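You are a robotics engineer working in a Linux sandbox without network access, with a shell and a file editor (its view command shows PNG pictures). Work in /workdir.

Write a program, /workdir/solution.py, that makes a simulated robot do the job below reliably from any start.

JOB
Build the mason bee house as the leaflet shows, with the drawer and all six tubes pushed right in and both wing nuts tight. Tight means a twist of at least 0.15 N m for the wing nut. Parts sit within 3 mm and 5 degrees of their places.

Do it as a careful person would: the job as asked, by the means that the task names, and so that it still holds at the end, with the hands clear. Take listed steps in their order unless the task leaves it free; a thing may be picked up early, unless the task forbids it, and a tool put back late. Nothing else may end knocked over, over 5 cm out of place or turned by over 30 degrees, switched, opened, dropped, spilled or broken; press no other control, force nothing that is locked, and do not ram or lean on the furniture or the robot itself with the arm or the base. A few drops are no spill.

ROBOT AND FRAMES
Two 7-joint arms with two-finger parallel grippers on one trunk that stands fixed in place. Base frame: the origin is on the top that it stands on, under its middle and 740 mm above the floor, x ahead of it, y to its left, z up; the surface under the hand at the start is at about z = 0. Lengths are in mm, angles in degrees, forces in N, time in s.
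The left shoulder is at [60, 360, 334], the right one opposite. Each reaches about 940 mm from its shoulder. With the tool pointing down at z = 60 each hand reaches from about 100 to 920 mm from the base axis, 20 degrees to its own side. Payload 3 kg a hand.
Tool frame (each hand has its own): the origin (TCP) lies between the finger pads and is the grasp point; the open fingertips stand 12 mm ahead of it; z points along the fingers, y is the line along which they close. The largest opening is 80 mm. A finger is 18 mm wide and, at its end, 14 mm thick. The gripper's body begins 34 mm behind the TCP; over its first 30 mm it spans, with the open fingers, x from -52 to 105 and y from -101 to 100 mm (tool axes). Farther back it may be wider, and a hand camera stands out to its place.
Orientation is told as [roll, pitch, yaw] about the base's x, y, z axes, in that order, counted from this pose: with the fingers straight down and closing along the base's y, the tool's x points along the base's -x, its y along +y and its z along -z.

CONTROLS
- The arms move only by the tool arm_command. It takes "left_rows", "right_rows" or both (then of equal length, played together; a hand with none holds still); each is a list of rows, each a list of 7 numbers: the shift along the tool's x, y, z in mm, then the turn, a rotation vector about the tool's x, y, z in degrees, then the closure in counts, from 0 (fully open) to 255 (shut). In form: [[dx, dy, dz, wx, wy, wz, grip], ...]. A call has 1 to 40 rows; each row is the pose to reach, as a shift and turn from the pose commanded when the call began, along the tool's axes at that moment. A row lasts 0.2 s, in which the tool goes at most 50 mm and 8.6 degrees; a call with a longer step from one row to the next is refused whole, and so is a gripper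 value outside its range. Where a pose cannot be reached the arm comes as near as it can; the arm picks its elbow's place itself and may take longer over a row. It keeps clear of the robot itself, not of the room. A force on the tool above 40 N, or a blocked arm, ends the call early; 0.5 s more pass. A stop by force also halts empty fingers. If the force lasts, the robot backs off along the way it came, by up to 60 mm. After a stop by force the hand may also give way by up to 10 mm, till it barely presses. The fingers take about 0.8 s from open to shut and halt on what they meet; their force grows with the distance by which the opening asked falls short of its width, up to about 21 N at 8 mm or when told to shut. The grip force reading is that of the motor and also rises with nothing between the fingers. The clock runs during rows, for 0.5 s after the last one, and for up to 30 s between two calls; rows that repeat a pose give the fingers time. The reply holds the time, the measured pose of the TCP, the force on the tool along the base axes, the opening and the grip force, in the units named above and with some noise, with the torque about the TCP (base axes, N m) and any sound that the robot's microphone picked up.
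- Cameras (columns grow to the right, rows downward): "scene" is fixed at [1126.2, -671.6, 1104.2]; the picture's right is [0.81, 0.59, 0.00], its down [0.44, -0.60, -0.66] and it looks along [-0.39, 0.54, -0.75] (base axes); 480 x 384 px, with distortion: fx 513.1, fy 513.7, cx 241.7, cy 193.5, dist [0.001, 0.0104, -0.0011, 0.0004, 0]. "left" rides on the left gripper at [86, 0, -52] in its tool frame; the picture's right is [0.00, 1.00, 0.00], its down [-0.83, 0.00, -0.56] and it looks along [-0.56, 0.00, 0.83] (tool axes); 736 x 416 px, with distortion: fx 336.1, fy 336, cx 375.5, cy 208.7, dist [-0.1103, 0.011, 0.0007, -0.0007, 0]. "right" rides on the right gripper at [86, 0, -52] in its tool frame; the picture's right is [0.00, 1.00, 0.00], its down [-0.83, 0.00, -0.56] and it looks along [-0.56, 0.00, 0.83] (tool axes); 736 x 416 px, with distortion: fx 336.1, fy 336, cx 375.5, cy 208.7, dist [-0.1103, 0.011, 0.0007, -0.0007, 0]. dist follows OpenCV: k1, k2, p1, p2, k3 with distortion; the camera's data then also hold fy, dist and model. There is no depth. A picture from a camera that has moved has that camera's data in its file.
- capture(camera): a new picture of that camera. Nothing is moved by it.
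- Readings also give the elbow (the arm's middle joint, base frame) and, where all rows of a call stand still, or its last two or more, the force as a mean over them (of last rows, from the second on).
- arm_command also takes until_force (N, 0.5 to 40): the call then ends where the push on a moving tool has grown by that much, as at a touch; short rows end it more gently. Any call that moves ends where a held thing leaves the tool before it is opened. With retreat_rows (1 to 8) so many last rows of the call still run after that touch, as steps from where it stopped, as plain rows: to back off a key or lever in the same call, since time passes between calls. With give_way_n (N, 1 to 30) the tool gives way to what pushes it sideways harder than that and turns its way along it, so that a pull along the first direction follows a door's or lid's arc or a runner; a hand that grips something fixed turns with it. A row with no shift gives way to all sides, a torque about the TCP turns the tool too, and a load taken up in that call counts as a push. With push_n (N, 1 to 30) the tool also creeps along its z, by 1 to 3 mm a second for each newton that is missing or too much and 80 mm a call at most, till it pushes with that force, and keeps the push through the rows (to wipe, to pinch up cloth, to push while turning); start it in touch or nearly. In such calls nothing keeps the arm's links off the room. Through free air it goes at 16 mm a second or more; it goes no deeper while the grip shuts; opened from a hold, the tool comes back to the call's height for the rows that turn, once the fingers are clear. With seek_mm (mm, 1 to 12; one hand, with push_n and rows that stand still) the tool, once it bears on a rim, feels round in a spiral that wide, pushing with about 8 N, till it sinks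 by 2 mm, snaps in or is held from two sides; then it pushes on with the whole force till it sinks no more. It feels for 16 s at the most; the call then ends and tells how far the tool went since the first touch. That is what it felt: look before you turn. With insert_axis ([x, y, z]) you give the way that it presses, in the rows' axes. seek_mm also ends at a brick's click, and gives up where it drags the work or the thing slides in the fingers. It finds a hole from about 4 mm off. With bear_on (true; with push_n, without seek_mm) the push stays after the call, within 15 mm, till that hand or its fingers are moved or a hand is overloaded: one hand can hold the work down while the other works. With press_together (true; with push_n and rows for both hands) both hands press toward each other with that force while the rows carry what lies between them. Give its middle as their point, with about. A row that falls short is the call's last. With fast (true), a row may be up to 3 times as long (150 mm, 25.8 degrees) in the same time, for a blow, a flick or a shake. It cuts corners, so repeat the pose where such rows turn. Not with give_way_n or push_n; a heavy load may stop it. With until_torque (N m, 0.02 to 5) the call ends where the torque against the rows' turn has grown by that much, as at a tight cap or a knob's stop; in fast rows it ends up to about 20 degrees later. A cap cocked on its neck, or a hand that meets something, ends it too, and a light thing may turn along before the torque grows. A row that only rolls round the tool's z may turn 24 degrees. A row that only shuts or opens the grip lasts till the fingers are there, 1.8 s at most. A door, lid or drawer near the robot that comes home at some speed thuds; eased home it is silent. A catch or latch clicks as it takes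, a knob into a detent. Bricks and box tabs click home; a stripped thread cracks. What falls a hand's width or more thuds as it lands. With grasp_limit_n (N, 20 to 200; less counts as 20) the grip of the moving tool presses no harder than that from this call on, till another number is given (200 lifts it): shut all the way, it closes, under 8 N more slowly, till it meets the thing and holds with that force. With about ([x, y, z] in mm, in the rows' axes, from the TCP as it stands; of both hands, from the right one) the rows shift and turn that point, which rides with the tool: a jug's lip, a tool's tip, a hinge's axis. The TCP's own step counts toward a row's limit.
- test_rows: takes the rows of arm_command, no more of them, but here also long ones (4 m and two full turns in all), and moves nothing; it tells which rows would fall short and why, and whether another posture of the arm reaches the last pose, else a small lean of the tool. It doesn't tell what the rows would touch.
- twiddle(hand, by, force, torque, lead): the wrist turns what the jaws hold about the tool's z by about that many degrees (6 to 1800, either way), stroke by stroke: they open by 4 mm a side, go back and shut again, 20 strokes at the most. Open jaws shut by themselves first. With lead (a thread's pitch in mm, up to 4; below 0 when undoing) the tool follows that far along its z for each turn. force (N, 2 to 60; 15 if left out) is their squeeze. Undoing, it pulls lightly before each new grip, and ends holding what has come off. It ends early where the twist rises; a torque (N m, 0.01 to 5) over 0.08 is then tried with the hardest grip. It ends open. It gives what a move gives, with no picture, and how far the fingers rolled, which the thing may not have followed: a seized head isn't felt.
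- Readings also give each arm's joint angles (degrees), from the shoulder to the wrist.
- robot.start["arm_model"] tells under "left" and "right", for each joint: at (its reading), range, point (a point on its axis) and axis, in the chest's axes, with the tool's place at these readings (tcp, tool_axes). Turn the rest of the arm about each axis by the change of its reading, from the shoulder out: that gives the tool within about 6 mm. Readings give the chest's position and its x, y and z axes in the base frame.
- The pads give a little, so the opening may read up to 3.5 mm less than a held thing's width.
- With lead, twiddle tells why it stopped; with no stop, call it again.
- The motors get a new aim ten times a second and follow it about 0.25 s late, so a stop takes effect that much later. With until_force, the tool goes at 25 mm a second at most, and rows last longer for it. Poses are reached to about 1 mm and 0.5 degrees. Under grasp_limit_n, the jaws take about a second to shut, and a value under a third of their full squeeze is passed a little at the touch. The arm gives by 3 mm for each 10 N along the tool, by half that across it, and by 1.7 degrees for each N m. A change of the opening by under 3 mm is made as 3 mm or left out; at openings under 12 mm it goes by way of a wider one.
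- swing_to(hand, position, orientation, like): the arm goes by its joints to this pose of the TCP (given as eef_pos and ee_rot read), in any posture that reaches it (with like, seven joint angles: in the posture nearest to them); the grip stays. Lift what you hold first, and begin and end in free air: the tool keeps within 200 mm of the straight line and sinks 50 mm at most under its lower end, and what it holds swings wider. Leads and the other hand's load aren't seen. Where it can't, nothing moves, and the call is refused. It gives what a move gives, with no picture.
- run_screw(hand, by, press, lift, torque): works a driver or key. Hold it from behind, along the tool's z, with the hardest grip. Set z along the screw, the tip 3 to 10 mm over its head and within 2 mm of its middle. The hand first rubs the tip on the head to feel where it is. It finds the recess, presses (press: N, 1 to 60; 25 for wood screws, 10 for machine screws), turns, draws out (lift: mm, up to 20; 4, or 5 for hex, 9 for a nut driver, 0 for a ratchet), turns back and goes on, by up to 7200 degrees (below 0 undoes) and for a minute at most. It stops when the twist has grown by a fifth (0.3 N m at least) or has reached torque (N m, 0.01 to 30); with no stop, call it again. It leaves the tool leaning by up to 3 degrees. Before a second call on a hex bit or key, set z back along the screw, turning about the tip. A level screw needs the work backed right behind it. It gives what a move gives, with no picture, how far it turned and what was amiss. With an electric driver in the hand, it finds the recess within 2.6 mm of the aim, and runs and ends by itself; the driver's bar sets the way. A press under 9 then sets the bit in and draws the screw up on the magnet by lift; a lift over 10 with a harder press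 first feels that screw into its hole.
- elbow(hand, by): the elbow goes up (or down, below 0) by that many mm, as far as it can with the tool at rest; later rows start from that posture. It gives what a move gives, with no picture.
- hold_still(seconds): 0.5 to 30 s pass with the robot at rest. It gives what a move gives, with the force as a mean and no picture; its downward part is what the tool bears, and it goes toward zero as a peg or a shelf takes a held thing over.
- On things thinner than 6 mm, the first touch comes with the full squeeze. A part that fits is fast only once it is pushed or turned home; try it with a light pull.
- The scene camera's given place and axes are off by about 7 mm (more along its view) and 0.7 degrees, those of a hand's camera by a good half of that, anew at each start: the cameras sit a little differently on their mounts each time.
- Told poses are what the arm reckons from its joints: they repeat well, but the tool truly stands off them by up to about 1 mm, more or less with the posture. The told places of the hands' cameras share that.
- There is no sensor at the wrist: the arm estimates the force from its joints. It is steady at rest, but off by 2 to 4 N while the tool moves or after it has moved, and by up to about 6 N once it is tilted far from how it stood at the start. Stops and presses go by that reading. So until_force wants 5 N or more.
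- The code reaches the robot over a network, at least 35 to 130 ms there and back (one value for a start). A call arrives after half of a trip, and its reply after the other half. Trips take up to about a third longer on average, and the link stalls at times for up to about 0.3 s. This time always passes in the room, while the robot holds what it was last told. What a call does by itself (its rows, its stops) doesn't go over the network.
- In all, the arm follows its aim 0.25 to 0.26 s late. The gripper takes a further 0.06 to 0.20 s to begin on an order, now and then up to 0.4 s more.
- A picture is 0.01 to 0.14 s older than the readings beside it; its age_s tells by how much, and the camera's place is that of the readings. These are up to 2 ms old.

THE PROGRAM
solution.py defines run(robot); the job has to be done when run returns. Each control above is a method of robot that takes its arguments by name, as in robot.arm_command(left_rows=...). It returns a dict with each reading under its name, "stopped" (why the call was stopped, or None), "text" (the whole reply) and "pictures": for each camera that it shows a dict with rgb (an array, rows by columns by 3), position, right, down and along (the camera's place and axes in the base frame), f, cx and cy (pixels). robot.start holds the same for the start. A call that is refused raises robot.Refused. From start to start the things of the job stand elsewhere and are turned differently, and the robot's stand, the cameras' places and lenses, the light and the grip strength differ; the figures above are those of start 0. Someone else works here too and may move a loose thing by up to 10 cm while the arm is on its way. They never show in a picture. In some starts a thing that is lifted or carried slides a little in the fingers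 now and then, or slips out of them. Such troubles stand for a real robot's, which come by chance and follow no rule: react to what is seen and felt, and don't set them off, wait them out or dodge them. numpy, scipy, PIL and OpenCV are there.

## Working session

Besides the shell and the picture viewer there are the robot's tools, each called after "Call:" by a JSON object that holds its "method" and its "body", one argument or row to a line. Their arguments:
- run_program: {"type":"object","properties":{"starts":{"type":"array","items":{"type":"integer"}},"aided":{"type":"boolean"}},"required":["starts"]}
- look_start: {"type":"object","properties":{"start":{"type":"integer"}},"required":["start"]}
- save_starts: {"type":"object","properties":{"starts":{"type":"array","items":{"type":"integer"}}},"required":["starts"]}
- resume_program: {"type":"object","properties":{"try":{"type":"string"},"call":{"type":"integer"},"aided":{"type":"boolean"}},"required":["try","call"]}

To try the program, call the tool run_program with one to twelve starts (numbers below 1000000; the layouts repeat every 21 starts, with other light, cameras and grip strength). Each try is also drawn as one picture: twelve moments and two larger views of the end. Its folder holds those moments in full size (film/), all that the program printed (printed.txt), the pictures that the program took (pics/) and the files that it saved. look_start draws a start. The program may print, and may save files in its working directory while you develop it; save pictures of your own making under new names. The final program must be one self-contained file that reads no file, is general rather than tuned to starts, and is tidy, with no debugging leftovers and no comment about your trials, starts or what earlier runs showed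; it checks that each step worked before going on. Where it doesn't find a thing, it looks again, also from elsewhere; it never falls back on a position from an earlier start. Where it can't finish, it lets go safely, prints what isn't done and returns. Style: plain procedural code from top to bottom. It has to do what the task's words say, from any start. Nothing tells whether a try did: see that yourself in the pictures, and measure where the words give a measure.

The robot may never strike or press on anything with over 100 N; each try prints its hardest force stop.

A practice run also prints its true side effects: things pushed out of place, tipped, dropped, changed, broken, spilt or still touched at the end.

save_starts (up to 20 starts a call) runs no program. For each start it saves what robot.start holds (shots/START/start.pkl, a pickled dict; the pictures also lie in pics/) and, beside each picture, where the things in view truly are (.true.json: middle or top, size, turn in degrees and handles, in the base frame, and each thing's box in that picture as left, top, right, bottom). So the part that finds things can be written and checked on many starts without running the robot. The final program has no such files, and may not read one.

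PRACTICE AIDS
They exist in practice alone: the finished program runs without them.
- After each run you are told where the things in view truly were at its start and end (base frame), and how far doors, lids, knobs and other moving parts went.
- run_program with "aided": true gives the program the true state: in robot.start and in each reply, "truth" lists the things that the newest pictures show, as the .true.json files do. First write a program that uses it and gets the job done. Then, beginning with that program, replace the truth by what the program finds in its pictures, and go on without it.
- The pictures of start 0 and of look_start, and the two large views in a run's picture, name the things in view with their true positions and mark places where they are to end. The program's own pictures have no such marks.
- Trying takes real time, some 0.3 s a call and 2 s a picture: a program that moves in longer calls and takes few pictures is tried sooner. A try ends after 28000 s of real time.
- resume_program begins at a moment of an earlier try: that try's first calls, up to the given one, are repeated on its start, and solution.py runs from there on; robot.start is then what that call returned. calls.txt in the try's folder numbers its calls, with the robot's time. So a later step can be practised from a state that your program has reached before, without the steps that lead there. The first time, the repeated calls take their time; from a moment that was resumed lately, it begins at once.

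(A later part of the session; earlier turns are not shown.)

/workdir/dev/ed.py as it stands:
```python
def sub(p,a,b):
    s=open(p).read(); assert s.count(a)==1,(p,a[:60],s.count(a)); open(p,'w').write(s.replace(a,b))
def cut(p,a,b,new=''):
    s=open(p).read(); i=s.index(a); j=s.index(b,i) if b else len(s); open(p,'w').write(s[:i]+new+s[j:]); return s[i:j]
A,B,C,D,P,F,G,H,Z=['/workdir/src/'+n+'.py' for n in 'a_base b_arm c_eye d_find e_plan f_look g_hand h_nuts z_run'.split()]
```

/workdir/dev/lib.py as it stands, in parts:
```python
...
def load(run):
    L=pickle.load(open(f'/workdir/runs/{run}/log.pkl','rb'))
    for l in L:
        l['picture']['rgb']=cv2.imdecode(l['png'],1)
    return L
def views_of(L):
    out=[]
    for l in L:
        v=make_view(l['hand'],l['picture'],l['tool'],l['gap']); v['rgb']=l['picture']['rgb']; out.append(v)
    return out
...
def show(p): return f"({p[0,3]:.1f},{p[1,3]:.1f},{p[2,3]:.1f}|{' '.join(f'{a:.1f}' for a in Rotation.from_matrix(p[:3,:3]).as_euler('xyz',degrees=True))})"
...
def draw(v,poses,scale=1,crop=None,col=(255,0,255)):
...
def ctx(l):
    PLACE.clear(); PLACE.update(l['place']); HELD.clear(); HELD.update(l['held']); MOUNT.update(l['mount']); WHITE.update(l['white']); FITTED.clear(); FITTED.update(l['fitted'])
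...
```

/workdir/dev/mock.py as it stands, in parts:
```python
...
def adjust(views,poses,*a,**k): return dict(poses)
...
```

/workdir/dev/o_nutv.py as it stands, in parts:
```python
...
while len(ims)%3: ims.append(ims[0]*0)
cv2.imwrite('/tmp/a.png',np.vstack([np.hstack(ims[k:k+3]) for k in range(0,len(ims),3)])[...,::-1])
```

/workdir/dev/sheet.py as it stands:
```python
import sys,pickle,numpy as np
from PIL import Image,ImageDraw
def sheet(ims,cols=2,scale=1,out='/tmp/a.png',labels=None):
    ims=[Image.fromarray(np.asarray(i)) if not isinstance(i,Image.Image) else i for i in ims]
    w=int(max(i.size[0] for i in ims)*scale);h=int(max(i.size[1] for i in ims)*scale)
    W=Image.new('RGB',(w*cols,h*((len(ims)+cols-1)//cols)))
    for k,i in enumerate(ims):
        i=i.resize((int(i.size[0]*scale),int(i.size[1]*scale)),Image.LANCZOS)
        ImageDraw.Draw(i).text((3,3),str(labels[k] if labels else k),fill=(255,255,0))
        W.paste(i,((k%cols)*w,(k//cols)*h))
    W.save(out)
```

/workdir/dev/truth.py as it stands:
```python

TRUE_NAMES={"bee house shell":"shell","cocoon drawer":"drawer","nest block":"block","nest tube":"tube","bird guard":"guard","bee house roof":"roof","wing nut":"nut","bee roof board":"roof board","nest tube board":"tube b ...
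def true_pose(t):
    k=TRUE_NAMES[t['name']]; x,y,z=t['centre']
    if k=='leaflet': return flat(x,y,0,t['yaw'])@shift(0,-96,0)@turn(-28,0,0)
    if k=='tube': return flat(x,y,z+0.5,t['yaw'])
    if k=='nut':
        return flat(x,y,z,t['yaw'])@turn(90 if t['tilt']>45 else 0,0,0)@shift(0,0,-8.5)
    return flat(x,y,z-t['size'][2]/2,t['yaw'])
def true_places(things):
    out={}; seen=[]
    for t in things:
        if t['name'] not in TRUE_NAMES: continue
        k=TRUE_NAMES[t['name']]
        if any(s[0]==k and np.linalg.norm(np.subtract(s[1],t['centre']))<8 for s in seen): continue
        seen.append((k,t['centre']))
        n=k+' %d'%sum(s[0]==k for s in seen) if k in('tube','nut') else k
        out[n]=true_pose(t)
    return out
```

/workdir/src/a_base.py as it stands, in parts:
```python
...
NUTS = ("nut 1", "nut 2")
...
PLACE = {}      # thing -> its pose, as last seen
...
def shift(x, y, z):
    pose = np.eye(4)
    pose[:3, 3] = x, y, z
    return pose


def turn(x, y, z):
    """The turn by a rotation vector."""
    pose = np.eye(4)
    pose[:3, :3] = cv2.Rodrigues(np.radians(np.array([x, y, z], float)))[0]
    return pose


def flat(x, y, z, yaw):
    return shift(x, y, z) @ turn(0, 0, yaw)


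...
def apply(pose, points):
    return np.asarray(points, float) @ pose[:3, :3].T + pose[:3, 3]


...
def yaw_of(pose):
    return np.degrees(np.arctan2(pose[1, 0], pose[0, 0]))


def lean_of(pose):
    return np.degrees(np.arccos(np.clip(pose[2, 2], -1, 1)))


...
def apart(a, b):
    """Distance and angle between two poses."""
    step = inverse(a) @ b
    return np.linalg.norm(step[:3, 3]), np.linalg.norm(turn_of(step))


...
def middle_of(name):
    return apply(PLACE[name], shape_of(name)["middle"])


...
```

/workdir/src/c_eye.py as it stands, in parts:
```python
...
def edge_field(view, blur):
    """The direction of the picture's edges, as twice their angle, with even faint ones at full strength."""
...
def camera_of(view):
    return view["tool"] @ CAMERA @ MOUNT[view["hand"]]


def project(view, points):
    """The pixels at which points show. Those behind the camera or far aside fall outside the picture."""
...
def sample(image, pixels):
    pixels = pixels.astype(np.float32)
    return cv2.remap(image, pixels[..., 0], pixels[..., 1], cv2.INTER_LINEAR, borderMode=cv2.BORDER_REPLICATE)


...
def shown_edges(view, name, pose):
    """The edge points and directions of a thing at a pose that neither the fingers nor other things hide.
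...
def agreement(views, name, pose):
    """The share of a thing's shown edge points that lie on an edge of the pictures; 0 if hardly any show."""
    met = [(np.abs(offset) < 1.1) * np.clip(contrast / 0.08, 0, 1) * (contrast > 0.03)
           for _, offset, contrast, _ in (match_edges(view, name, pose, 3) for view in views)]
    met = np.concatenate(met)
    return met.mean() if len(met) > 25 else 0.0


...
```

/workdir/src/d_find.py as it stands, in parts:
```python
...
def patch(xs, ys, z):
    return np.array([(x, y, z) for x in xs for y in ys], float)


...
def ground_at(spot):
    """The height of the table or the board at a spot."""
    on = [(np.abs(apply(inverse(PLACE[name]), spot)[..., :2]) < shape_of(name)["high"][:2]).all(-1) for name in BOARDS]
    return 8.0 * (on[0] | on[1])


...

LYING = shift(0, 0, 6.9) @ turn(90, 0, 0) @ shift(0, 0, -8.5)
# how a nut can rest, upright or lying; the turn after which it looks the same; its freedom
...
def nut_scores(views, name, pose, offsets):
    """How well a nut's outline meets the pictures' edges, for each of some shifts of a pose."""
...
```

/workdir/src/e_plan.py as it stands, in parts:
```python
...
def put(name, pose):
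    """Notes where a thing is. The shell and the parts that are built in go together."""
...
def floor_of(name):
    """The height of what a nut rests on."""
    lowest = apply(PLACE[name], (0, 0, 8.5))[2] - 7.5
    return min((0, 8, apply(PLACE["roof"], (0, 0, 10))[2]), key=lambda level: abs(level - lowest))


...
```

```bash
cd /workdir && cat > dev/o_roll.py <<'E'
import sys,re; sys.path.insert(0,'/workdir/dev')
from lib import *
for d in sorted(glob.glob('/workdir/runs/040_*')):
    run=d.split('/')[-1]; L=load(run); seen=0
    for m in re.finditer(r'v(\d+)-(\d+) (nut \d) r\d+ \(([-\d.]+),([-\d.]+),([-\d.]+)\|([-\d.]+) ([-\d.]+) ([-\d.]+)\)',open(d+'/full.txt').read()):
        a,b=int(m[1]),int(m[2]); n=m[3]; x,y,z,r,p,yaw=map(float,m.groups()[3:])
        if r<45: continue
        ctx(L[b]); V=views_of(L[a:b+1]); out=[]
        for roll in (-16,-11,-5,0,5,11,16):
            best=(0,None)
            for dx in (-2,0,2):
                st=shift(x,y,z)@turn(0,0,yaw)@shift(dx,0,0)@turn(0,roll,0)@turn(90,0,0)
                pose=adjust(V,{n:st},(2,1.5,2,1.5,8,0.3),(3,2,2))[n]
                best=max(best,(nut_scores(V,n,pose,np.zeros((1,3)))[0],pose),key=lambda e:e[0])
            out.append(best)
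        k=max(range(7),key=lambda i:out[i][0])
        print(run[-3:],a,n,f'{p:5.1f}',' '.join(f'{s:.2f}' for s,_ in out),show(out[k][1]))
E
python dev/o_roll.py
```

```text
108 6 nut 1  -3.6 0.45 0.47 0.52 0.52 0.53 0.48 0.44 (513.8,-101.5,15.3|89.7 4.9 139.9)
108 8 nut 2   7.6 0.37 0.39 0.41 0.43 0.41 0.42 0.40 (357.1,-123.4,6.1|91.2 0.0 -173.8)
108 77 nut 2   2.2 0.35 0.39 0.44 0.44 0.42 0.42 0.40 (356.6,-123.2,6.6|91.6 0.0 -175.3)
108 81 nut 2   1.9 0.44 0.45 0.42 0.41 0.38 0.38 0.35 (407.6,-121.9,13.4|91.6 -11.0 -72.8)
108 90 nut 1 -15.3 0.59 0.59 0.54 0.50 0.49 0.44 0.40 (531.4,-123.0,14.1|89.9 -16.1 34.6)
109 6 nut 1  -3.9 0.51 0.57 0.61 0.62 0.61 0.59 0.56 (449.8,-117.0,15.0|89.5 -0.0 -124.8)
109 79 nut 1 -19.1 0.56 0.54 0.51 0.49 0.44 0.37 0.35 (447.4,-123.5,14.6|90.0 -16.1 -66.6)
109 93 nut 1 -18.6 0.57 0.55 0.51 0.47 0.42 0.39 0.36 (447.8,-123.7,14.1|90.3 -16.1 -69.1)
110 8 nut 2   5.4 0.45 0.48 0.52 0.54 0.54 0.52 0.48 (432.3,-75.3,15.6|89.4 0.1 -19.7)
110 86 nut 2  10.4 0.40 0.43 0.47 0.51 0.55 0.58 0.50 (423.3,-89.9,14.4|89.6 11.0 7.2)
110 105 nut 2  13.4 0.37 0.38 0.40 0.43 0.47 0.51 0.54 (423.5,-89.7,14.2|89.9 16.2 7.1)
111 6 nut 1  10.5 0.31 0.33 0.37 0.39 0.41 0.44 0.43 (377.8,-254.4,5.7|86.5 11.0 138.5)
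111 8 nut 2  -4.5 0.40 0.45 0.48 0.47 0.46 0.42 0.40 (512.8,-217.2,14.4|90.6 -5.0 -31.1)
111 17 nut 2  -7.7 0.37 0.38 0.30 0.25 0.23 0.21 0.19 (512.5,-209.6,5.7|90.4 -11.0 -67.7)
111 20 nut 2  -7.6 0.37 0.36 0.33 0.25 0.22 0.20 0.19 (512.1,-209.7,5.3|88.9 -16.1 -64.5)
111 24 nut 2  -9.7 0.51 0.49 0.47 0.44 0.41 0.34 0.32 (486.4,-242.9,14.6|91.0 -16.1 -29.8)
111 100 nut 1   9.8 0.36 0.39 0.44 0.48 0.50 0.52 0.53 (406.4,-308.5,14.3|89.1 16.0 125.1)
111 109 nut 1   9.0 0.39 0.41 0.44 0.47 0.51 0.50 0.44 (406.6,-308.2,14.0|89.4 5.0 126.4)
111 123 nut 2 -10.6 0.55 0.53 0.51 0.47 0.44 0.36 0.34 (485.8,-241.7,13.9|89.1 -16.0 -30.1)
112 18 nut 1   3.8 0.25 0.30 0.30 0.36 0.32 0.24 0.23 (508.6,-152.2,7.0|90.7 0.1 122.7)
112 20 nut 2  -7.2 0.35 0.40 0.43 0.43 0.43 0.41 0.38 (345.8,-210.4,7.0|90.5 5.0 -171.8)
112 24 nut 1  -4.6 0.54 0.52 0.49 0.47 0.43 0.38 0.33 (515.1,-221.3,14.6|89.3 -16.1 94.1)
112 104 nut 2 -12.7 0.53 0.51 0.44 0.40 0.37 0.35 0.31 (427.0,-253.6,14.6|89.4 -16.0 -144.4)
112 113 nut 1 -14.3 0.60 0.58 0.52 0.49 0.48 0.45 0.41 (511.7,-220.7,14.4|89.8 -16.0 34.5)
112 127 nut 2 -14.6 0.52 0.50 0.43 0.40 0.38 0.36 0.37 (427.1,-253.4,15.1|89.0 -16.0 -143.7)
113 6 nut 1   3.0 0.28 0.31 0.32 0.34 0.34 0.32 0.29 (355.8,-172.8,7.5|90.5 5.0 -39.4)
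113 8 nut 2  -5.7 0.41 0.48 0.50 0.48 0.44 0.42 0.40 (484.3,-174.1,14.9|90.6 -5.0 -46.4)
113 75 nut 2  -8.0 0.46 0.44 0.41 0.36 0.31 0.29 0.29 (482.0,-172.4,14.3|89.9 -16.0 -42.5)
113 78 nut 2  -9.0 0.38 0.38 0.35 0.31 0.28 0.26 0.25 (482.0,-172.5,14.2|88.9 -16.0 -42.6)
113 81 nut 2  -9.4 0.43 0.40 0.36 0.32 0.29 0.28 0.28 (481.9,-172.5,14.5|89.2 -16.1 -42.4)
113 90 nut 1   3.8 0.40 0.42 0.44 0.45 0.45 0.43 0.39 (355.6,-172.8,7.2|90.8 5.0 -37.4)
113 104 nut 2  -8.0 0.30 0.33 0.34 0.29 0.27 0.24 0.21 (483.0,-169.2,10.4|90.3 -5.1 -36.2)
113 106 nut 2 -11.6 0.27 0.31 0.30 0.26 0.25 0.23 0.20 (483.0,-169.3,11.0|89.4 -11.0 -37.1)
113 108 nut 2  -9.7 0.28 0.33 0.31 0.27 0.25 0.24 0.21 (483.2,-169.7,11.4|90.2 -11.0 -39.7)
113 110 nut 2 -11.9 0.31 0.34 0.32 0.31 0.30 0.28 0.24 (483.2,-169.7,11.5|89.5 -11.1 -38.9)
113 112 nut 2 -11.0 0.29 0.31 0.30 0.26 0.25 0.24 0.20 (483.5,-168.8,10.5|90.3 -11.0 -38.5)
113 114 nut 2  -8.2 0.29 0.32 0.31 0.27 0.25 0.24 0.20 (483.2,-169.2,11.1|90.0 -11.0 -38.2)
113 116 nut 2  -7.8 0.31 0.33 0.32 0.28 0.26 0.23 0.20 (483.3,-168.8,10.5|90.1 -11.0 -37.5)
113 118 nut 2 -10.7 0.31 0.34 0.32 0.30 0.26 0.24 0.23 (483.2,-169.1,10.9|89.4 -11.0 -38.0)
121 6 nut 1  -5.4 0.56 0.55 0.54 0.52 0.49 0.40 0.34 (402.2,-193.7,14.5|88.7 -16.0 28.5)
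121 8 nut 2   4.3 0.37 0.40 0.43 0.44 0.42 0.38 0.27 (541.8,-140.2,5.9|91.3 0.1 57.5)
121 111 nut 1  -5.9 0.59 0.58 0.57 0.54 0.50 0.41 0.34 (402.6,-193.6,14.2|89.3 -16.0 28.2)
121 114 nut 1  -6.0 0.58 0.57 0.57 0.54 0.50 0.41 0.36 (402.6,-193.5,14.4|89.4 -16.0 27.9)
121 118 nut 1  -9.8 0.54 0.56 0.49 0.46 0.40 0.34 0.37 (413.4,-205.6,14.3|89.1 -11.0 3.5)
121 143 nut 1 -10.5 0.55 0.53 0.47 0.43 0.38 0.31 0.35 (413.2,-205.7,14.2|88.8 -16.0 4.5)
123 6 nut 1  -0.6 0.49 0.51 0.53 0.53 0.51 0.48 0.44 (321.4,-161.8,14.8|90.2 -5.0 172.0)
123 8 nut 2   2.7 0.48 0.52 0.56 0.59 0.58 0.54 0.47 (238.1,-70.7,14.9|88.9 -0.0 -107.3)
```

```bash
cd /workdir && cat > /tmp/v.py <<'E'
import sys; sys.path.insert(0,'/workdir/dev')
from lib import *
L=load('040_start121'); ims=[]
for i in (8,13,14,15,16,17):
    ctx(L[i]); v=views_of([L[i]])[0]; im=v['rgb'].copy()
    for p,c in (((549,-145,7),(255,0,0)),((432,-131,7),(0,255,0))):
        x,y=project(v,np.array(p,float)); cv2.circle(im,(int(x),int(y)),22,c,1)
    cv2.putText(im,str(i),(3,14),0,0.5,(255,255,0),1); ims.append(im)
cv2.imwrite('/tmp/a.png',np.vstack([np.hstack(ims[k:k+2]) for k in range(0,6,2)])[...,::-1])
E
python /tmp/v.py
```

```text
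(no output)
```

View /tmp/a.png

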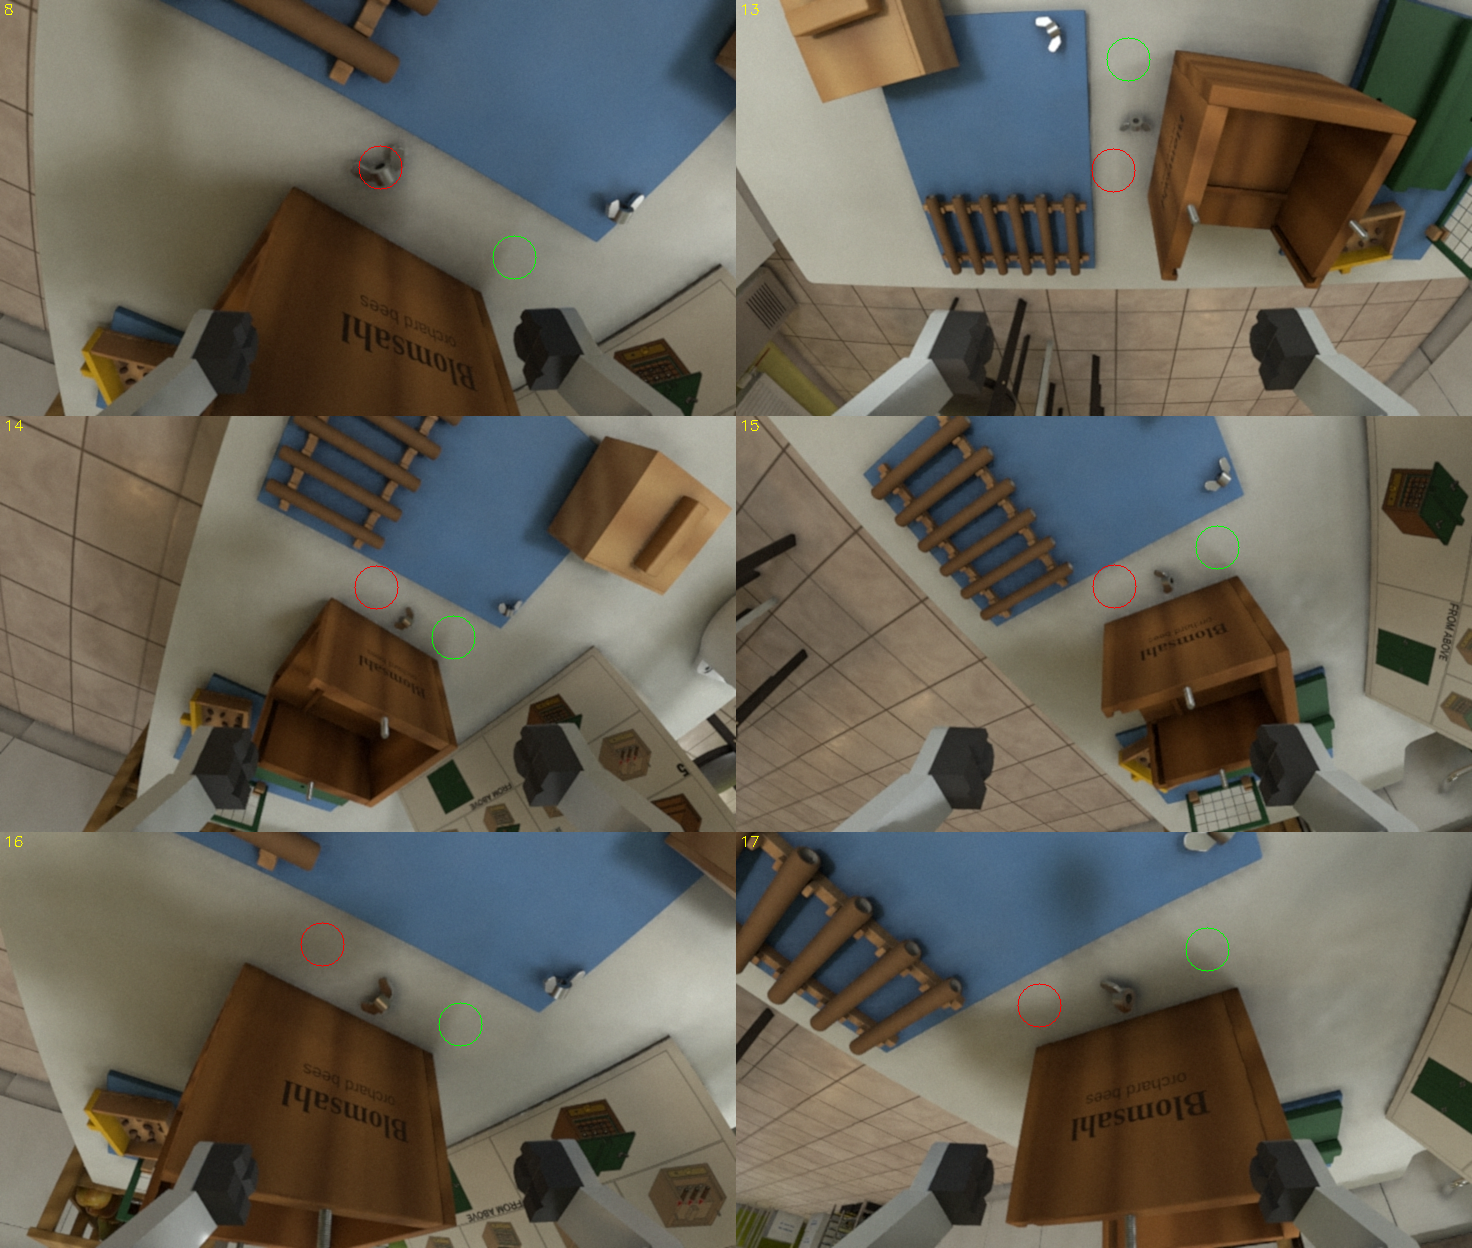

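```bash
cd /workdir && cat > /tmp/v.py <<'E'
import sys; sys.path.insert(0,'/workdir/dev')
from lib import *
L=load('040_start121'); ims=[]
for i in (13,16,17,18,19,34):
    ctx(L[i]); v=views_of([L[i]])[0]; c=project(v,np.array((497,-125,7.))); im=draw(v,{},5,(c[0]-40,c[1]-40,80,80))
    e=camera_of(v)[:3,3]-(497,-125,7); cv2.putText(im,f"{i} az{np.degrees(np.arctan2(e[1],e[0])):.0f} el{np.degrees(np.arctan2(e[2],np.hypot(*e[:2]))):.0f}",(3,14),0,0.5,(255,255,0),1); ims.append(im)
cv2.imwrite('/tmp/a.png',np.vstack([np.hstack(ims[k:k+3]) for k in range(0,6,3)])[...,::-1])
E
python /tmp/v.py
```

```text
(no output)
```

View /tmp/a.png

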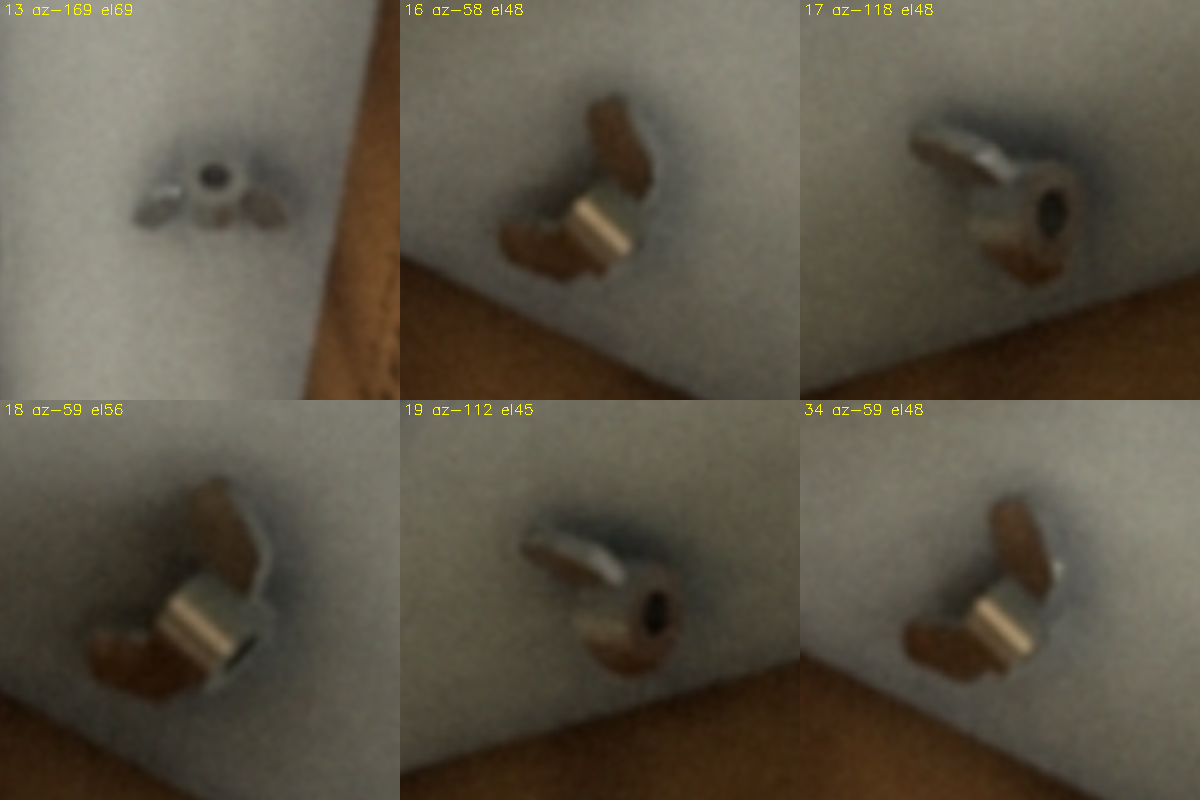

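```bash
cd /workdir && cp -r src /tmp/src_bak6 && python3 - <<'E'
import sys; sys.path.insert(0,'dev')
from ed import *
cut(D,"LYING = shift(0, 0, 6.9)",None,'''def laid(height, roll, pitch):
    return shift(0, 0, height) @ turn(0, roll, 0) @ turn(pitch, 0, 0) @ shift(0, 0, -8.5)


LYING = laid(6.9, 0, 90)
# How a nut can rest: upright, on its hub, rolled onto a wing or tipped onto both.
# With each go the turn after which it looks the same and its freedom.
STANCES = ([(np.eye(4), 180, (2, 2, 1, 0.3, 0.3, 8))]
           + [(laid(6.9, roll, 90), 360, (2, 0.7, 2, 1, 8, 2)) for roll in (0, -14, 14)]
           + [(laid(6.1, 0, 123), 360, (2, 1, 2, 2, 6, 4))])


def nut_scores(views, name, pose, offsets):
    """How well a nut's outline meets the pictures' edges, for each of some shifts of a pose."""
    total = np.zeros(len(offsets))
    for view in views:
        points, ways = shown_edges(view, name, pose)
        if len(points):
            pixels = project(view, points)
            angles = 2 * np.arctan2(*(project(view, points + ways) - pixels).T[::-1])
            moved = project(view, points.mean(0) + offsets) - project(view, points.mean(0))
            blur = 0.7 if apart(camera_of(view), pose)[0] > 160 else 1.1
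            met = sample(edge_field(view, blur), pixels + moved[:, None]) * np.c_[np.cos(angles), np.sin(angles)]
            total += met.sum((1, 2)) / max(len(points), 115)
    return total / len(views)


def nut_at(views, name, spot, reach, rises=(0,)):
    """Looks whether a nut stands or lies near a spot, or some heights above it, and if so notes its pose.

    One that doesn't stand is noted as lying level on its hub.
    """
    steps = np.linspace(-reach, reach, min(2 * reach + 1, 101))
    offsets = np.vstack([patch(steps, steps, z) for z in rises])
    for twin in set(NUTS) & set(PLACE) - {name}:
        offsets = offsets[np.linalg.norm(spot + offsets - middle_of(twin), axis=1) > 16]
    if spot[2] < 20:
        grounds = [ground_at(spot + offsets + (x, y, 0)) for x in (-9, 9) for y in (-9, 9)]
        offsets = np.vstack([offsets[(np.min(grounds, 0) <= z) & (np.max(grounds, 0) >= z)] + (0, 0, z - spot[2])
                             for z in (0, 8)])
    fits = []
    for stance, period, freedom in STANCES:
        starts = []
        for yaw in range(0, period, 10):
            scores = nut_scores(views, name, flat(*spot, yaw) @ stance, offsets)
            starts.append((scores.max(), flat(*spot + offsets[scores.argmax()], yaw) @ stance))
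        for _, start in sorted(starts, key=lambda entry: -entry[0])[:3]:
            pose = adjust(views, {name: start}, freedom, (3, 2, 2))[name]
            fits.append((nut_scores(views, name, pose, np.zeros((1, 3)))[0] * agreement(views, name, pose), pose))
    score, pose = max(fits, key=lambda entry: entry[0])
    DBG[:]=score,pose,fits
    if lean_of(pose) > 45:
        pose = flat(*apply(pose, (0, 0, 8.5)) - (0, 0, 6.9), np.degrees(np.arctan2(pose[0, 2], -pose[1, 2]))) @ LYING
    if score > 0.17:
        put(name, pose)
    return score > 0.17
DBG=[]
''')
E
cat > dev/o_nut2.py <<'E'
import sys,re; sys.path.insert(0,'/workdir/dev')
from lib import *
def line(V,n):
    sc,pose,fits=DBG; m=apply(pose,(0,0,8.5)); k=[i for i,f in enumerate(fits) if f[1] is pose][0]//3
    per=[max(f[0] for f in fits[3*j:3*j+3]) for j in range(5)]
    return f"{sc:.2f} s{nut_scores(V,n,pose,np.zeros((1,3)))[0]:.2f} {'UL-+N'[k]} ({m[0]:.1f},{m[1]:.1f},{m[2]:.1f}) y{np.degrees(np.arctan2(pose[0,2],-pose[1,2])) if k else yaw_of(pose):.0f} [{' '.join(f'{100*p:.0f}' for p in per)}]"
for d in sorted(sum([glob.glob('/workdir/runs/'+a) for a in sys.argv[1:]],[])):
    run=d.split('/')[-1]; L=load(run)
    for t in open(d+'/full.txt'):
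        m=re.match(r'  v(\d+)-(\d+) (nut \d) r(\d+) (NONE)?(.*)',t); m1=re.match(r'  v(\d+) (nut \d) (LOST)?',t)
        if m and m[4]!='3':
            a,b=int(m[1]),int(m[2]); n=m[3]; nums=list(map(float,re.findall(r'-?[\d.]+',m[6]))); ctx(L[b]); PLACE.pop(n,None); V=views_of(L[a:b+1])
            if m[5]: spot=np.array(nums[:3]); old='NONE'
            else:
                p=shift(*nums[:3]); p[:3,:3]=Rotation.from_euler('xyz',nums[3:6],degrees=True).as_matrix(); mid=apply(p,(0,0,8.5)); old=f"({mid[0]:.0f},{mid[1]:.0f},{mid[2]:.0f}) y{nums[5]:.0f}"
                if mid[2]>50: continue
                spot=np.r_[np.round(mid[:2]),ground_at(mid)]
            t0=time.time(); nut_at(V,n,spot,14); print(run[-3:],f'{a}-{b}',n[-1],line(V,n),'|',old)
        elif m1:
            a=int(m1[1]); n=m1[2]; ctx(L[a]); V=views_of([L[a]])
            if floor_of(n)>50: continue
            nut_at(V,n,np.r_[middle_of(n)[:2],floor_of(n)],7); print(run[-3:],f' {a}  ',n[-1],line(V,n),'|',m1[3] or '')
E
(python dev/o_nut2.py '040_start10*' '040_start11[01]' > /tmp/n1.txt &  python dev/o_nut2.py '040_start11[23]' '040_start12*' > /tmp/n2.txt; wait); cat /tmp/n1.txt /tmp/n2.txt
```

```text
108 6-7 1 0.32 s0.52 L (519.4,-95.1,15.0) y141 [12 32 32 28 17] | (520,-95,15) y143
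108 8-9 2 0.24 s0.41 + (355.9,-114.9,6.7) y-173 [7 24 23 24 12] | (356,-115,6) y-174
108  74   1 0.32 s0.51 - (520.7,-96.4,14.7) y139 [11 19 32 21 11] | 
108  75   1 0.43 s0.52 - (536.4,-130.4,14.3) y35 [11 21 43 10 8] | 
108  76   2 0.27 s0.38 L (356.5,-114.7,6.6) y-175 [9 27 14 15 9] | LOST
108 77-78 2 0.28 s0.44 L (356.0,-114.6,6.3) y-175 [6 28 22 26 12] | (356,-115,6) y-175
108  79   2 0.16 s0.30 + (356.2,-115.0,6.8) y-174 [11 13 11 16 10] | 
108  80   2 0.15 s0.31 N (401.1,-131.7,14.6) y31 [11 7 8 9 15] | LOST
108 81-82 2 0.30 s0.44 - (398.7,-123.9,14.7) y-75 [9 22 30 20 14] | (400,-125,13) y-69
108 90-91 1 0.40 s0.59 - (536.2,-129.9,14.2) y35 [10 32 40 25 24] | (536,-130,14) y34
108  92   1 0.49 s0.60 - (536.1,-129.9,14.1) y36 [13 29 49 14 15] | 
108 93-94 1 0.40 s0.56 N (543.8,-132.2,14.7) y-21 [9 13 11 14 40] | NONE
108 98-99 1 0.38 s0.53 N (544.1,-132.0,14.0) y-20 [8 13 13 12 38] | NONE
108 100-101 1 0.13 s0.27 N (606.7,-75.2,13.4) y65 [13 11 11 12 13] | NONE
108 102-103 1 0.16 s0.32 N (691.2,-75.2,6.0) y64 [3 7 6 5 16] | NONE
108 116-117 1 0.39 s0.55 N (544.0,-132.0,14.3) y-21 [8 14 14 14 39] | NONE
108 118-119 1 0.13 s0.29 N (691.3,-75.4,6.0) y64 [5 7 8 5 13] | NONE
108 120-121 1 0.13 s0.27 N (606.5,-73.6,14.0) y-1 [8 10 10 10 13] | NONE
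109 6-7 1 0.43 s0.61 L (442.9,-112.1,15.0) y-125 [11 43 38 36 29] | (443,-112,15) y-125
109 8-9 2 0.47 s0.60 U (500.0,-105.1,16.4) y90 [47 11 9 12 16] | (500,-105,16) y90
109  77   1 0.24 s0.38 - (444.2,-110.9,14.9) y-123 [7 13 24 10 10] | 
109  78   1 0.15 s0.38 N (439.4,-129.7,14.3) y39 [8 10 14 8 15] | LOST
109 79-80 1 0.38 s0.56 - (439.6,-126.9,14.6) y-67 [8 26 38 20 18] | (440,-127,15) y-67
109  81   2 0.47 s0.56 U (502.7,-107.6,16.2) y90 [47 8 9 12 9] | LOST
109 82-83 2 0.48 s0.60 U (502.9,-107.8,16.4) y90 [48 9 12 9 14] | (503,-108,16) y90
109  84   2 0.46 s0.53 U (502.8,-107.7,16.3) y90 [46 10 11 9 7] | 
109  85   2 0.49 s0.54 U (498.5,-124.5,16.2) y90 [49 12 12 10 7] | 
109 93-94 1 0.37 s0.57 - (439.8,-126.8,14.2) y-69 [10 29 37 22 20] | (440,-127,14) y-70
109  95   1 0.44 s0.57 - (439.7,-126.8,14.4) y-64 [11 25 44 19 16] | 
109 107-108 2 0.47 s0.58 U (498.6,-124.9,16.9) y91 [47 7 7 10 13] | (499,-125,17) y90
109  109   2 0.42 s0.50 U (498.5,-124.6,15.9) y90 [42 12 12 15 8] | 
110 6-7 1 0.42 s0.55 U (500.0,-105.0,16.3) y91 [42 9 10 12 13] | (500,-105,16) y91
110 8-9 2 0.35 s0.54 L (429.4,-83.2,15.5) y-20 [8 35 29 34 13] | (429,-83,16) y-19
110  82   1 0.46 s0.56 U (500.3,-104.6,15.9) y90 [46 11 12 11 8] | 
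110  83   1 0.49 s0.55 U (492.2,-124.0,16.3) y91 [49 8 10 10 7] | 
110  84   2 0.37 s0.54 + (431.2,-84.0,14.4) y-17 [13 29 25 37 9] | 
110  85   2 0.46 s0.62 + (424.4,-98.0,14.7) y6 [15 21 15 46 9] | LOST
110 86-87 2 0.44 s0.59 + (424.3,-98.3,14.5) y6 [12 35 25 44 13] | (425,-98,15) y7
110 95-96 1 0.46 s0.56 U (492.0,-124.1,16.4) y91 [46 7 8 9 11] | (492,-124,16) y92
110  97   1 0.50 s0.57 U (491.9,-123.9,16.2) y91 [50 11 10 9 8] | 
110 105-106 2 0.38 s0.55 + (424.5,-98.2,14.4) y7 [9 26 20 38 14] | (425,-98,15) y9
110  107   2 0.41 s0.52 + (424.6,-97.7,14.3) y4 [13 26 16 41 15] | 
111 6-7 1 0.26 s0.45 + (383.7,-248.4,5.8) y139 [9 23 17 26 12] | (384,-248,5) y140
111 8-9 2 0.35 s0.47 L (508.4,-224.6,14.5) y-31 [13 35 33 26 12] | (508,-224,14) y-31
111  10   2 0.50 s0.61 L (508.0,-224.3,14.0) y-28 [8 50 31 35 17] | 
111  11   2 0.04 s0.16 N (509.4,-241.2,14.4) y-32 [4 2 1 1 4] | LOST
111 12-13 2 0.03 s0.16 N (519.0,-238.5,14.2) y44 [1 1 2 2 3] | NONE
111 17-18 2 0.29 s0.38 - (504.6,-213.5,5.8) y-62 [14 15 29 8 8] | (504,-213,6) y-68
111  19   2 0.19 s0.30 - (504.5,-214.5,6.7) y-63 [12 11 19 9 14] | LOST
111 20-21 2 0.29 s0.39 - (504.4,-213.6,5.6) y-64 [14 10 29 11 7] | (504,-213,6) y-67
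111  22   2 0.18 s0.35 - (504.5,-214.6,6.5) y-62 [11 10 18 11 16] | 
111  23   2 0.30 s0.41 - (481.6,-249.8,13.7) y-30 [8 12 30 18 13] | LOST
111 24-25 2 0.36 s0.50 - (482.2,-250.2,14.3) y-29 [9 30 36 18 19] | (482,-250,15) y-31
111  98   1 0.20 s0.38 N (384.4,-247.5,6.1) y71 [10 13 12 18 20] | 
111  99   1 0.29 s0.47 + (412.9,-303.0,14.7) y127 [10 19 25 29 25] | LOST
111 100-101 1 0.37 s0.53 + (413.3,-303.5,14.5) y126 [10 32 19 37 12] | (413,-303,15) y126
111 109-110 1 0.31 s0.48 L (413.5,-303.2,14.1) y126 [12 31 17 29 13] | (413,-303,14) y126
111  111   1 0.40 s0.56 + (413.7,-303.6,14.4) y123 [10 28 17 40 21] | 
111 123-124 2 0.34 s0.54 - (481.5,-249.0,14.1) y-30 [7 30 34 17 19] | (481,-249,14) y-31
111  125   2 0.43 s0.58 - (481.7,-249.0,14.0) y-27 [8 29 43 20 15] | 
112 18-19 1 0.22 s0.32 L (515.7,-147.6,6.9) y123 [12 22 16 14 9] | (516,-148,7) y123
112 20-21 2 0.28 s0.43 L (344.5,-202.0,6.8) y-171 [9 28 27 23 9] | (344,-202,7) y-170
112  22   1 0.27 s0.39 L (515.6,-147.0,6.5) y122 [10 27 10 17 18] | 
112  23   1 0.23 s0.34 - (523.5,-219.5,14.8) y94 [7 22 23 19 10] | LOST
112 24-25 1 0.36 s0.55 - (523.5,-220.7,14.7) y94 [10 29 36 19 14] | (523,-221,15) y96
112  100   1 0.42 s0.54 - (523.5,-219.7,14.6) y92 [13 28 42 20 10] | 
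112  101   1 0.33 s0.44 - (520.9,-230.9,14.7) y34 [11 21 33 20 13] | 
112  102   2 0.18 s0.35 + (348.5,-201.5,7.0) y-174 [7 13 15 18 11] | 
112  103   2 0.38 s0.48 - (420.6,-247.3,14.2) y-145 [11 33 38 13 17] | LOST
112 104-105 2 0.34 s0.53 - (422.0,-246.6,14.8) y-145 [9 24 34 19 13] | (422,-247,15) y-145
112 113-114 1 0.37 s0.59 - (516.4,-227.8,14.4) y36 [12 28 37 24 23] | (516,-228,15) y34
112  115   1 0.40 s0.59 - (516.1,-227.2,14.1) y36 [8 24 40 15 13] | 
112 127-128 2 0.33 s0.51 - (422.1,-246.7,15.1) y-143 [10 23 33 19 9] | (422,-247,15) y-146
112  129   2 0.38 s0.54 - (421.9,-246.8,14.2) y-146 [9 27 38 15 19] | 
113 6-7 1 0.22 s0.34 L (350.4,-179.4,7.1) y-40 [7 22 17 18 11] | (350,-179,7) y-40
113 8-9 2 0.33 s0.49 L (478.2,-180.1,15.0) y-47 [8 33 31 25 14] | (478,-180,15) y-46
113  74   2 0.15 s0.27 - (477.0,-179.1,14.6) y-50 [9 11 15 13 13] | LOST
113 75-76 2 0.28 s0.45 - (476.1,-178.7,14.5) y-42 [14 23 28 16 17] | (476,-179,15) y-43
113  77   2 0.16 s0.35 N (468.2,-177.0,13.5) y-158 [9 15 12 13 16] | LOST
113 78-79 2 0.24 s0.40 - (476.5,-179.0,14.6) y-43 [12 19 24 12 17] | (478,-179,13) y-44
113  80   2 0.16 s0.26 + (470.9,-173.3,15.0) y118 [8 11 10 16 12] | LOST
113 81-82 2 0.29 s0.43 - (476.1,-178.6,14.6) y-42 [14 19 29 10 17] | (477,-179,15) y-45
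113 90-91 1 0.31 s0.45 L (350.4,-179.5,7.0) y-38 [10 31 27 28 19] | (350,-180,7) y-38
113  92   1 0.45 s0.55 L (350.9,-178.9,6.2) y-39 [13 45 31 34 11] | 
113 104-105 2 0.23 s0.36 - (476.4,-178.7,14.3) y-44 [14 16 23 12 14] | (478,-176,10) y-37
113 106-107 2 0.23 s0.33 - (476.3,-178.9,14.6) y-44 [13 15 23 12 19] | (478,-176,11) y-37
113 108-109 2 0.21 s0.35 - (476.3,-178.5,14.6) y-43 [15 15 21 14 16] | (478,-176,11) y-37
113 110-111 2 0.25 s0.37 - (476.4,-178.8,14.7) y-44 [13 16 25 16 15] | (478,-176,12) y-40
113 112-113 2 0.27 s0.37 - (476.5,-178.6,14.5) y-44 [15 17 27 16 17] | (478,-175,10) y-38
113 114-115 2 0.20 s0.32 - (476.5,-178.4,14.3) y-44 [16 14 20 12 17] | (478,-176,11) y-35
113 116-117 2 0.24 s0.36 - (476.6,-178.4,14.0) y-45 [16 16 24 15 16] | (478,-176,10) y-36
113 118-119 2 0.24 s0.35 - (476.5,-178.6,14.6) y-44 [14 16 24 14 16] | (478,-176,11) y-38
121 6-7 1 0.38 s0.55 - (406.6,-200.8,14.2) y28 [7 36 38 22 18] | (407,-201,14) y27
121 8-9 2 0.31 s0.43 L (549.0,-144.9,6.3) y58 [12 31 22 26 11] | (549,-145,6) y58
121  10   2 0.01 s0.11 + (556.0,-136.7,7.2) y-22 [0 1 1 1 0] | LOST
121 11-12 2 0.01 s0.11 L (542.0,-160.3,7.0) y-176 [1 1 1 1 1] | NONE
121 16-17 2 0.29 s0.41 N (497.8,-122.7,5.4) y89 [10 14 12 10 29] | NONE
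121 18-19 2 0.14 s0.33 U (498.0,-132.9,7.5) y29 [14 11 12 12 9] | NONE
121 20-21 2 0.05 s0.20 N (440.9,-285.7,14.0) y-84 [3 5 4 5 5] | NONE
121 34-35 2 0.27 s0.41 N (497.5,-123.1,5.5) y88 [15 13 12 11 27] | NONE
121 36-37 2 0.07 s0.25 - (761.8,-460.8,6.8) y11 [4 7 7 7 6] | NONE
121 38-39 2 0.07 s0.26 L (764.1,-500.3,7.0) y7 [4 7 7 7 4] | NONE
121  110   1 0.15 s0.31 N (407.8,-198.2,14.2) y122 [10 12 13 13 15] | LOST
121 111-112 1 0.42 s0.58 - (406.7,-200.9,14.3) y27 [9 38 42 22 21] | (407,-201,14) y27
121  113   1 0.17 s0.28 - (405.9,-201.5,14.7) y30 [9 11 17 15 15] | LOST
121 114-115 1 0.39 s0.58 - (406.6,-200.8,14.4) y27 [9 38 39 24 20] | (407,-201,15) y27
121  116   1 0.17 s0.29 + (409.9,-199.3,15.2) y23 [8 11 16 17 14] | 
121  117   1 0.34 s0.46 - (413.7,-214.0,14.4) y6 [10 14 34 15 15] | LOST
121 118-119 1 0.40 s0.57 - (413.8,-213.8,14.0) y6 [7 32 40 20 17] | (414,-214,15) y0
121 132-133 2 0.10 s0.29 - (762.1,-460.9,7.0) y4 [4 7 10 6 5] | NONE
121 134-135 2 0.04 s0.17 U (754.7,362.1,8.8) y91 [4 3 3 3 3] | NONE
121 143-144 1 0.39 s0.54 - (414.1,-214.1,14.0) y4 [8 29 39 21 16] | (414,-214,15) y1
121  145   1 0.38 s0.53 - (414.0,-213.7,14.0) y9 [10 23 38 9 15] | 
121 169-170 2 0.07 s0.23 - (761.4,-462.7,6.4) y11 [4 6 7 6 5] | NONE
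121 171-172 2 0.07 s0.24 + (776.0,-459.1,7.3) y12 [3 6 7 7 7] | NONE
123 6-7 1 0.38 s0.53 L (322.5,-153.4,14.7) y172 [10 38 37 31 17] | (322,-153,14) y170
123 8-9 2 0.43 s0.59 L (230.0,-68.2,15.0) y-108 [9 43 35 39 19] | (230,-68,15) y-107
```

```bash
cd /workdir && cat > /tmp/v.py <<'E'
import sys; sys.path.insert(0,'/workdir/dev')
from lib import *
ims=[]
for run,i,n,x,y,fl,yaw,roll in (('113',74,'nut 2',476.2,-178.7,8,-43,-16),('121',110,'nut 1',406.7,-200.9,8,27,-16),('109',78,'nut 1',439.6,-126.9,8,-67,-16),('108',79,'nut 2',356,-114.6,0,-175,0),('108',80,'nut 2',398.7,-123.9,8,-75,-16),('112',102,'nut 2',344.5,-202,0,-171,0)):
    L=load('040_start'+run); ctx(L[i]); v=views_of([L[i]])[0]; p=flat(x,y,fl,yaw)@laid(6.9,roll,90); c=project(v,np.array((x,y,fl+7.))); crop=(c[0]-45,c[1]-50,90,100)
    im=np.hstack([draw(v,{},4,crop),draw(v,{n:p},4,crop)])
    e=camera_of(v)[:3,3]-(x,y,fl+7); cv2.putText(im,f"{run}:{i} el{np.degrees(np.arctan2(e[2],np.hypot(*e[:2]))):.0f}",(3,14),0,0.5,(255,255,0),1); ims.append(im)
cv2.imwrite('/tmp/a.png',np.vstack([np.hstack(ims[k:k+2]) for k in range(0,6,2)])[...,::-1])
E
python /tmp/v.py
```

```text
(no output)
```

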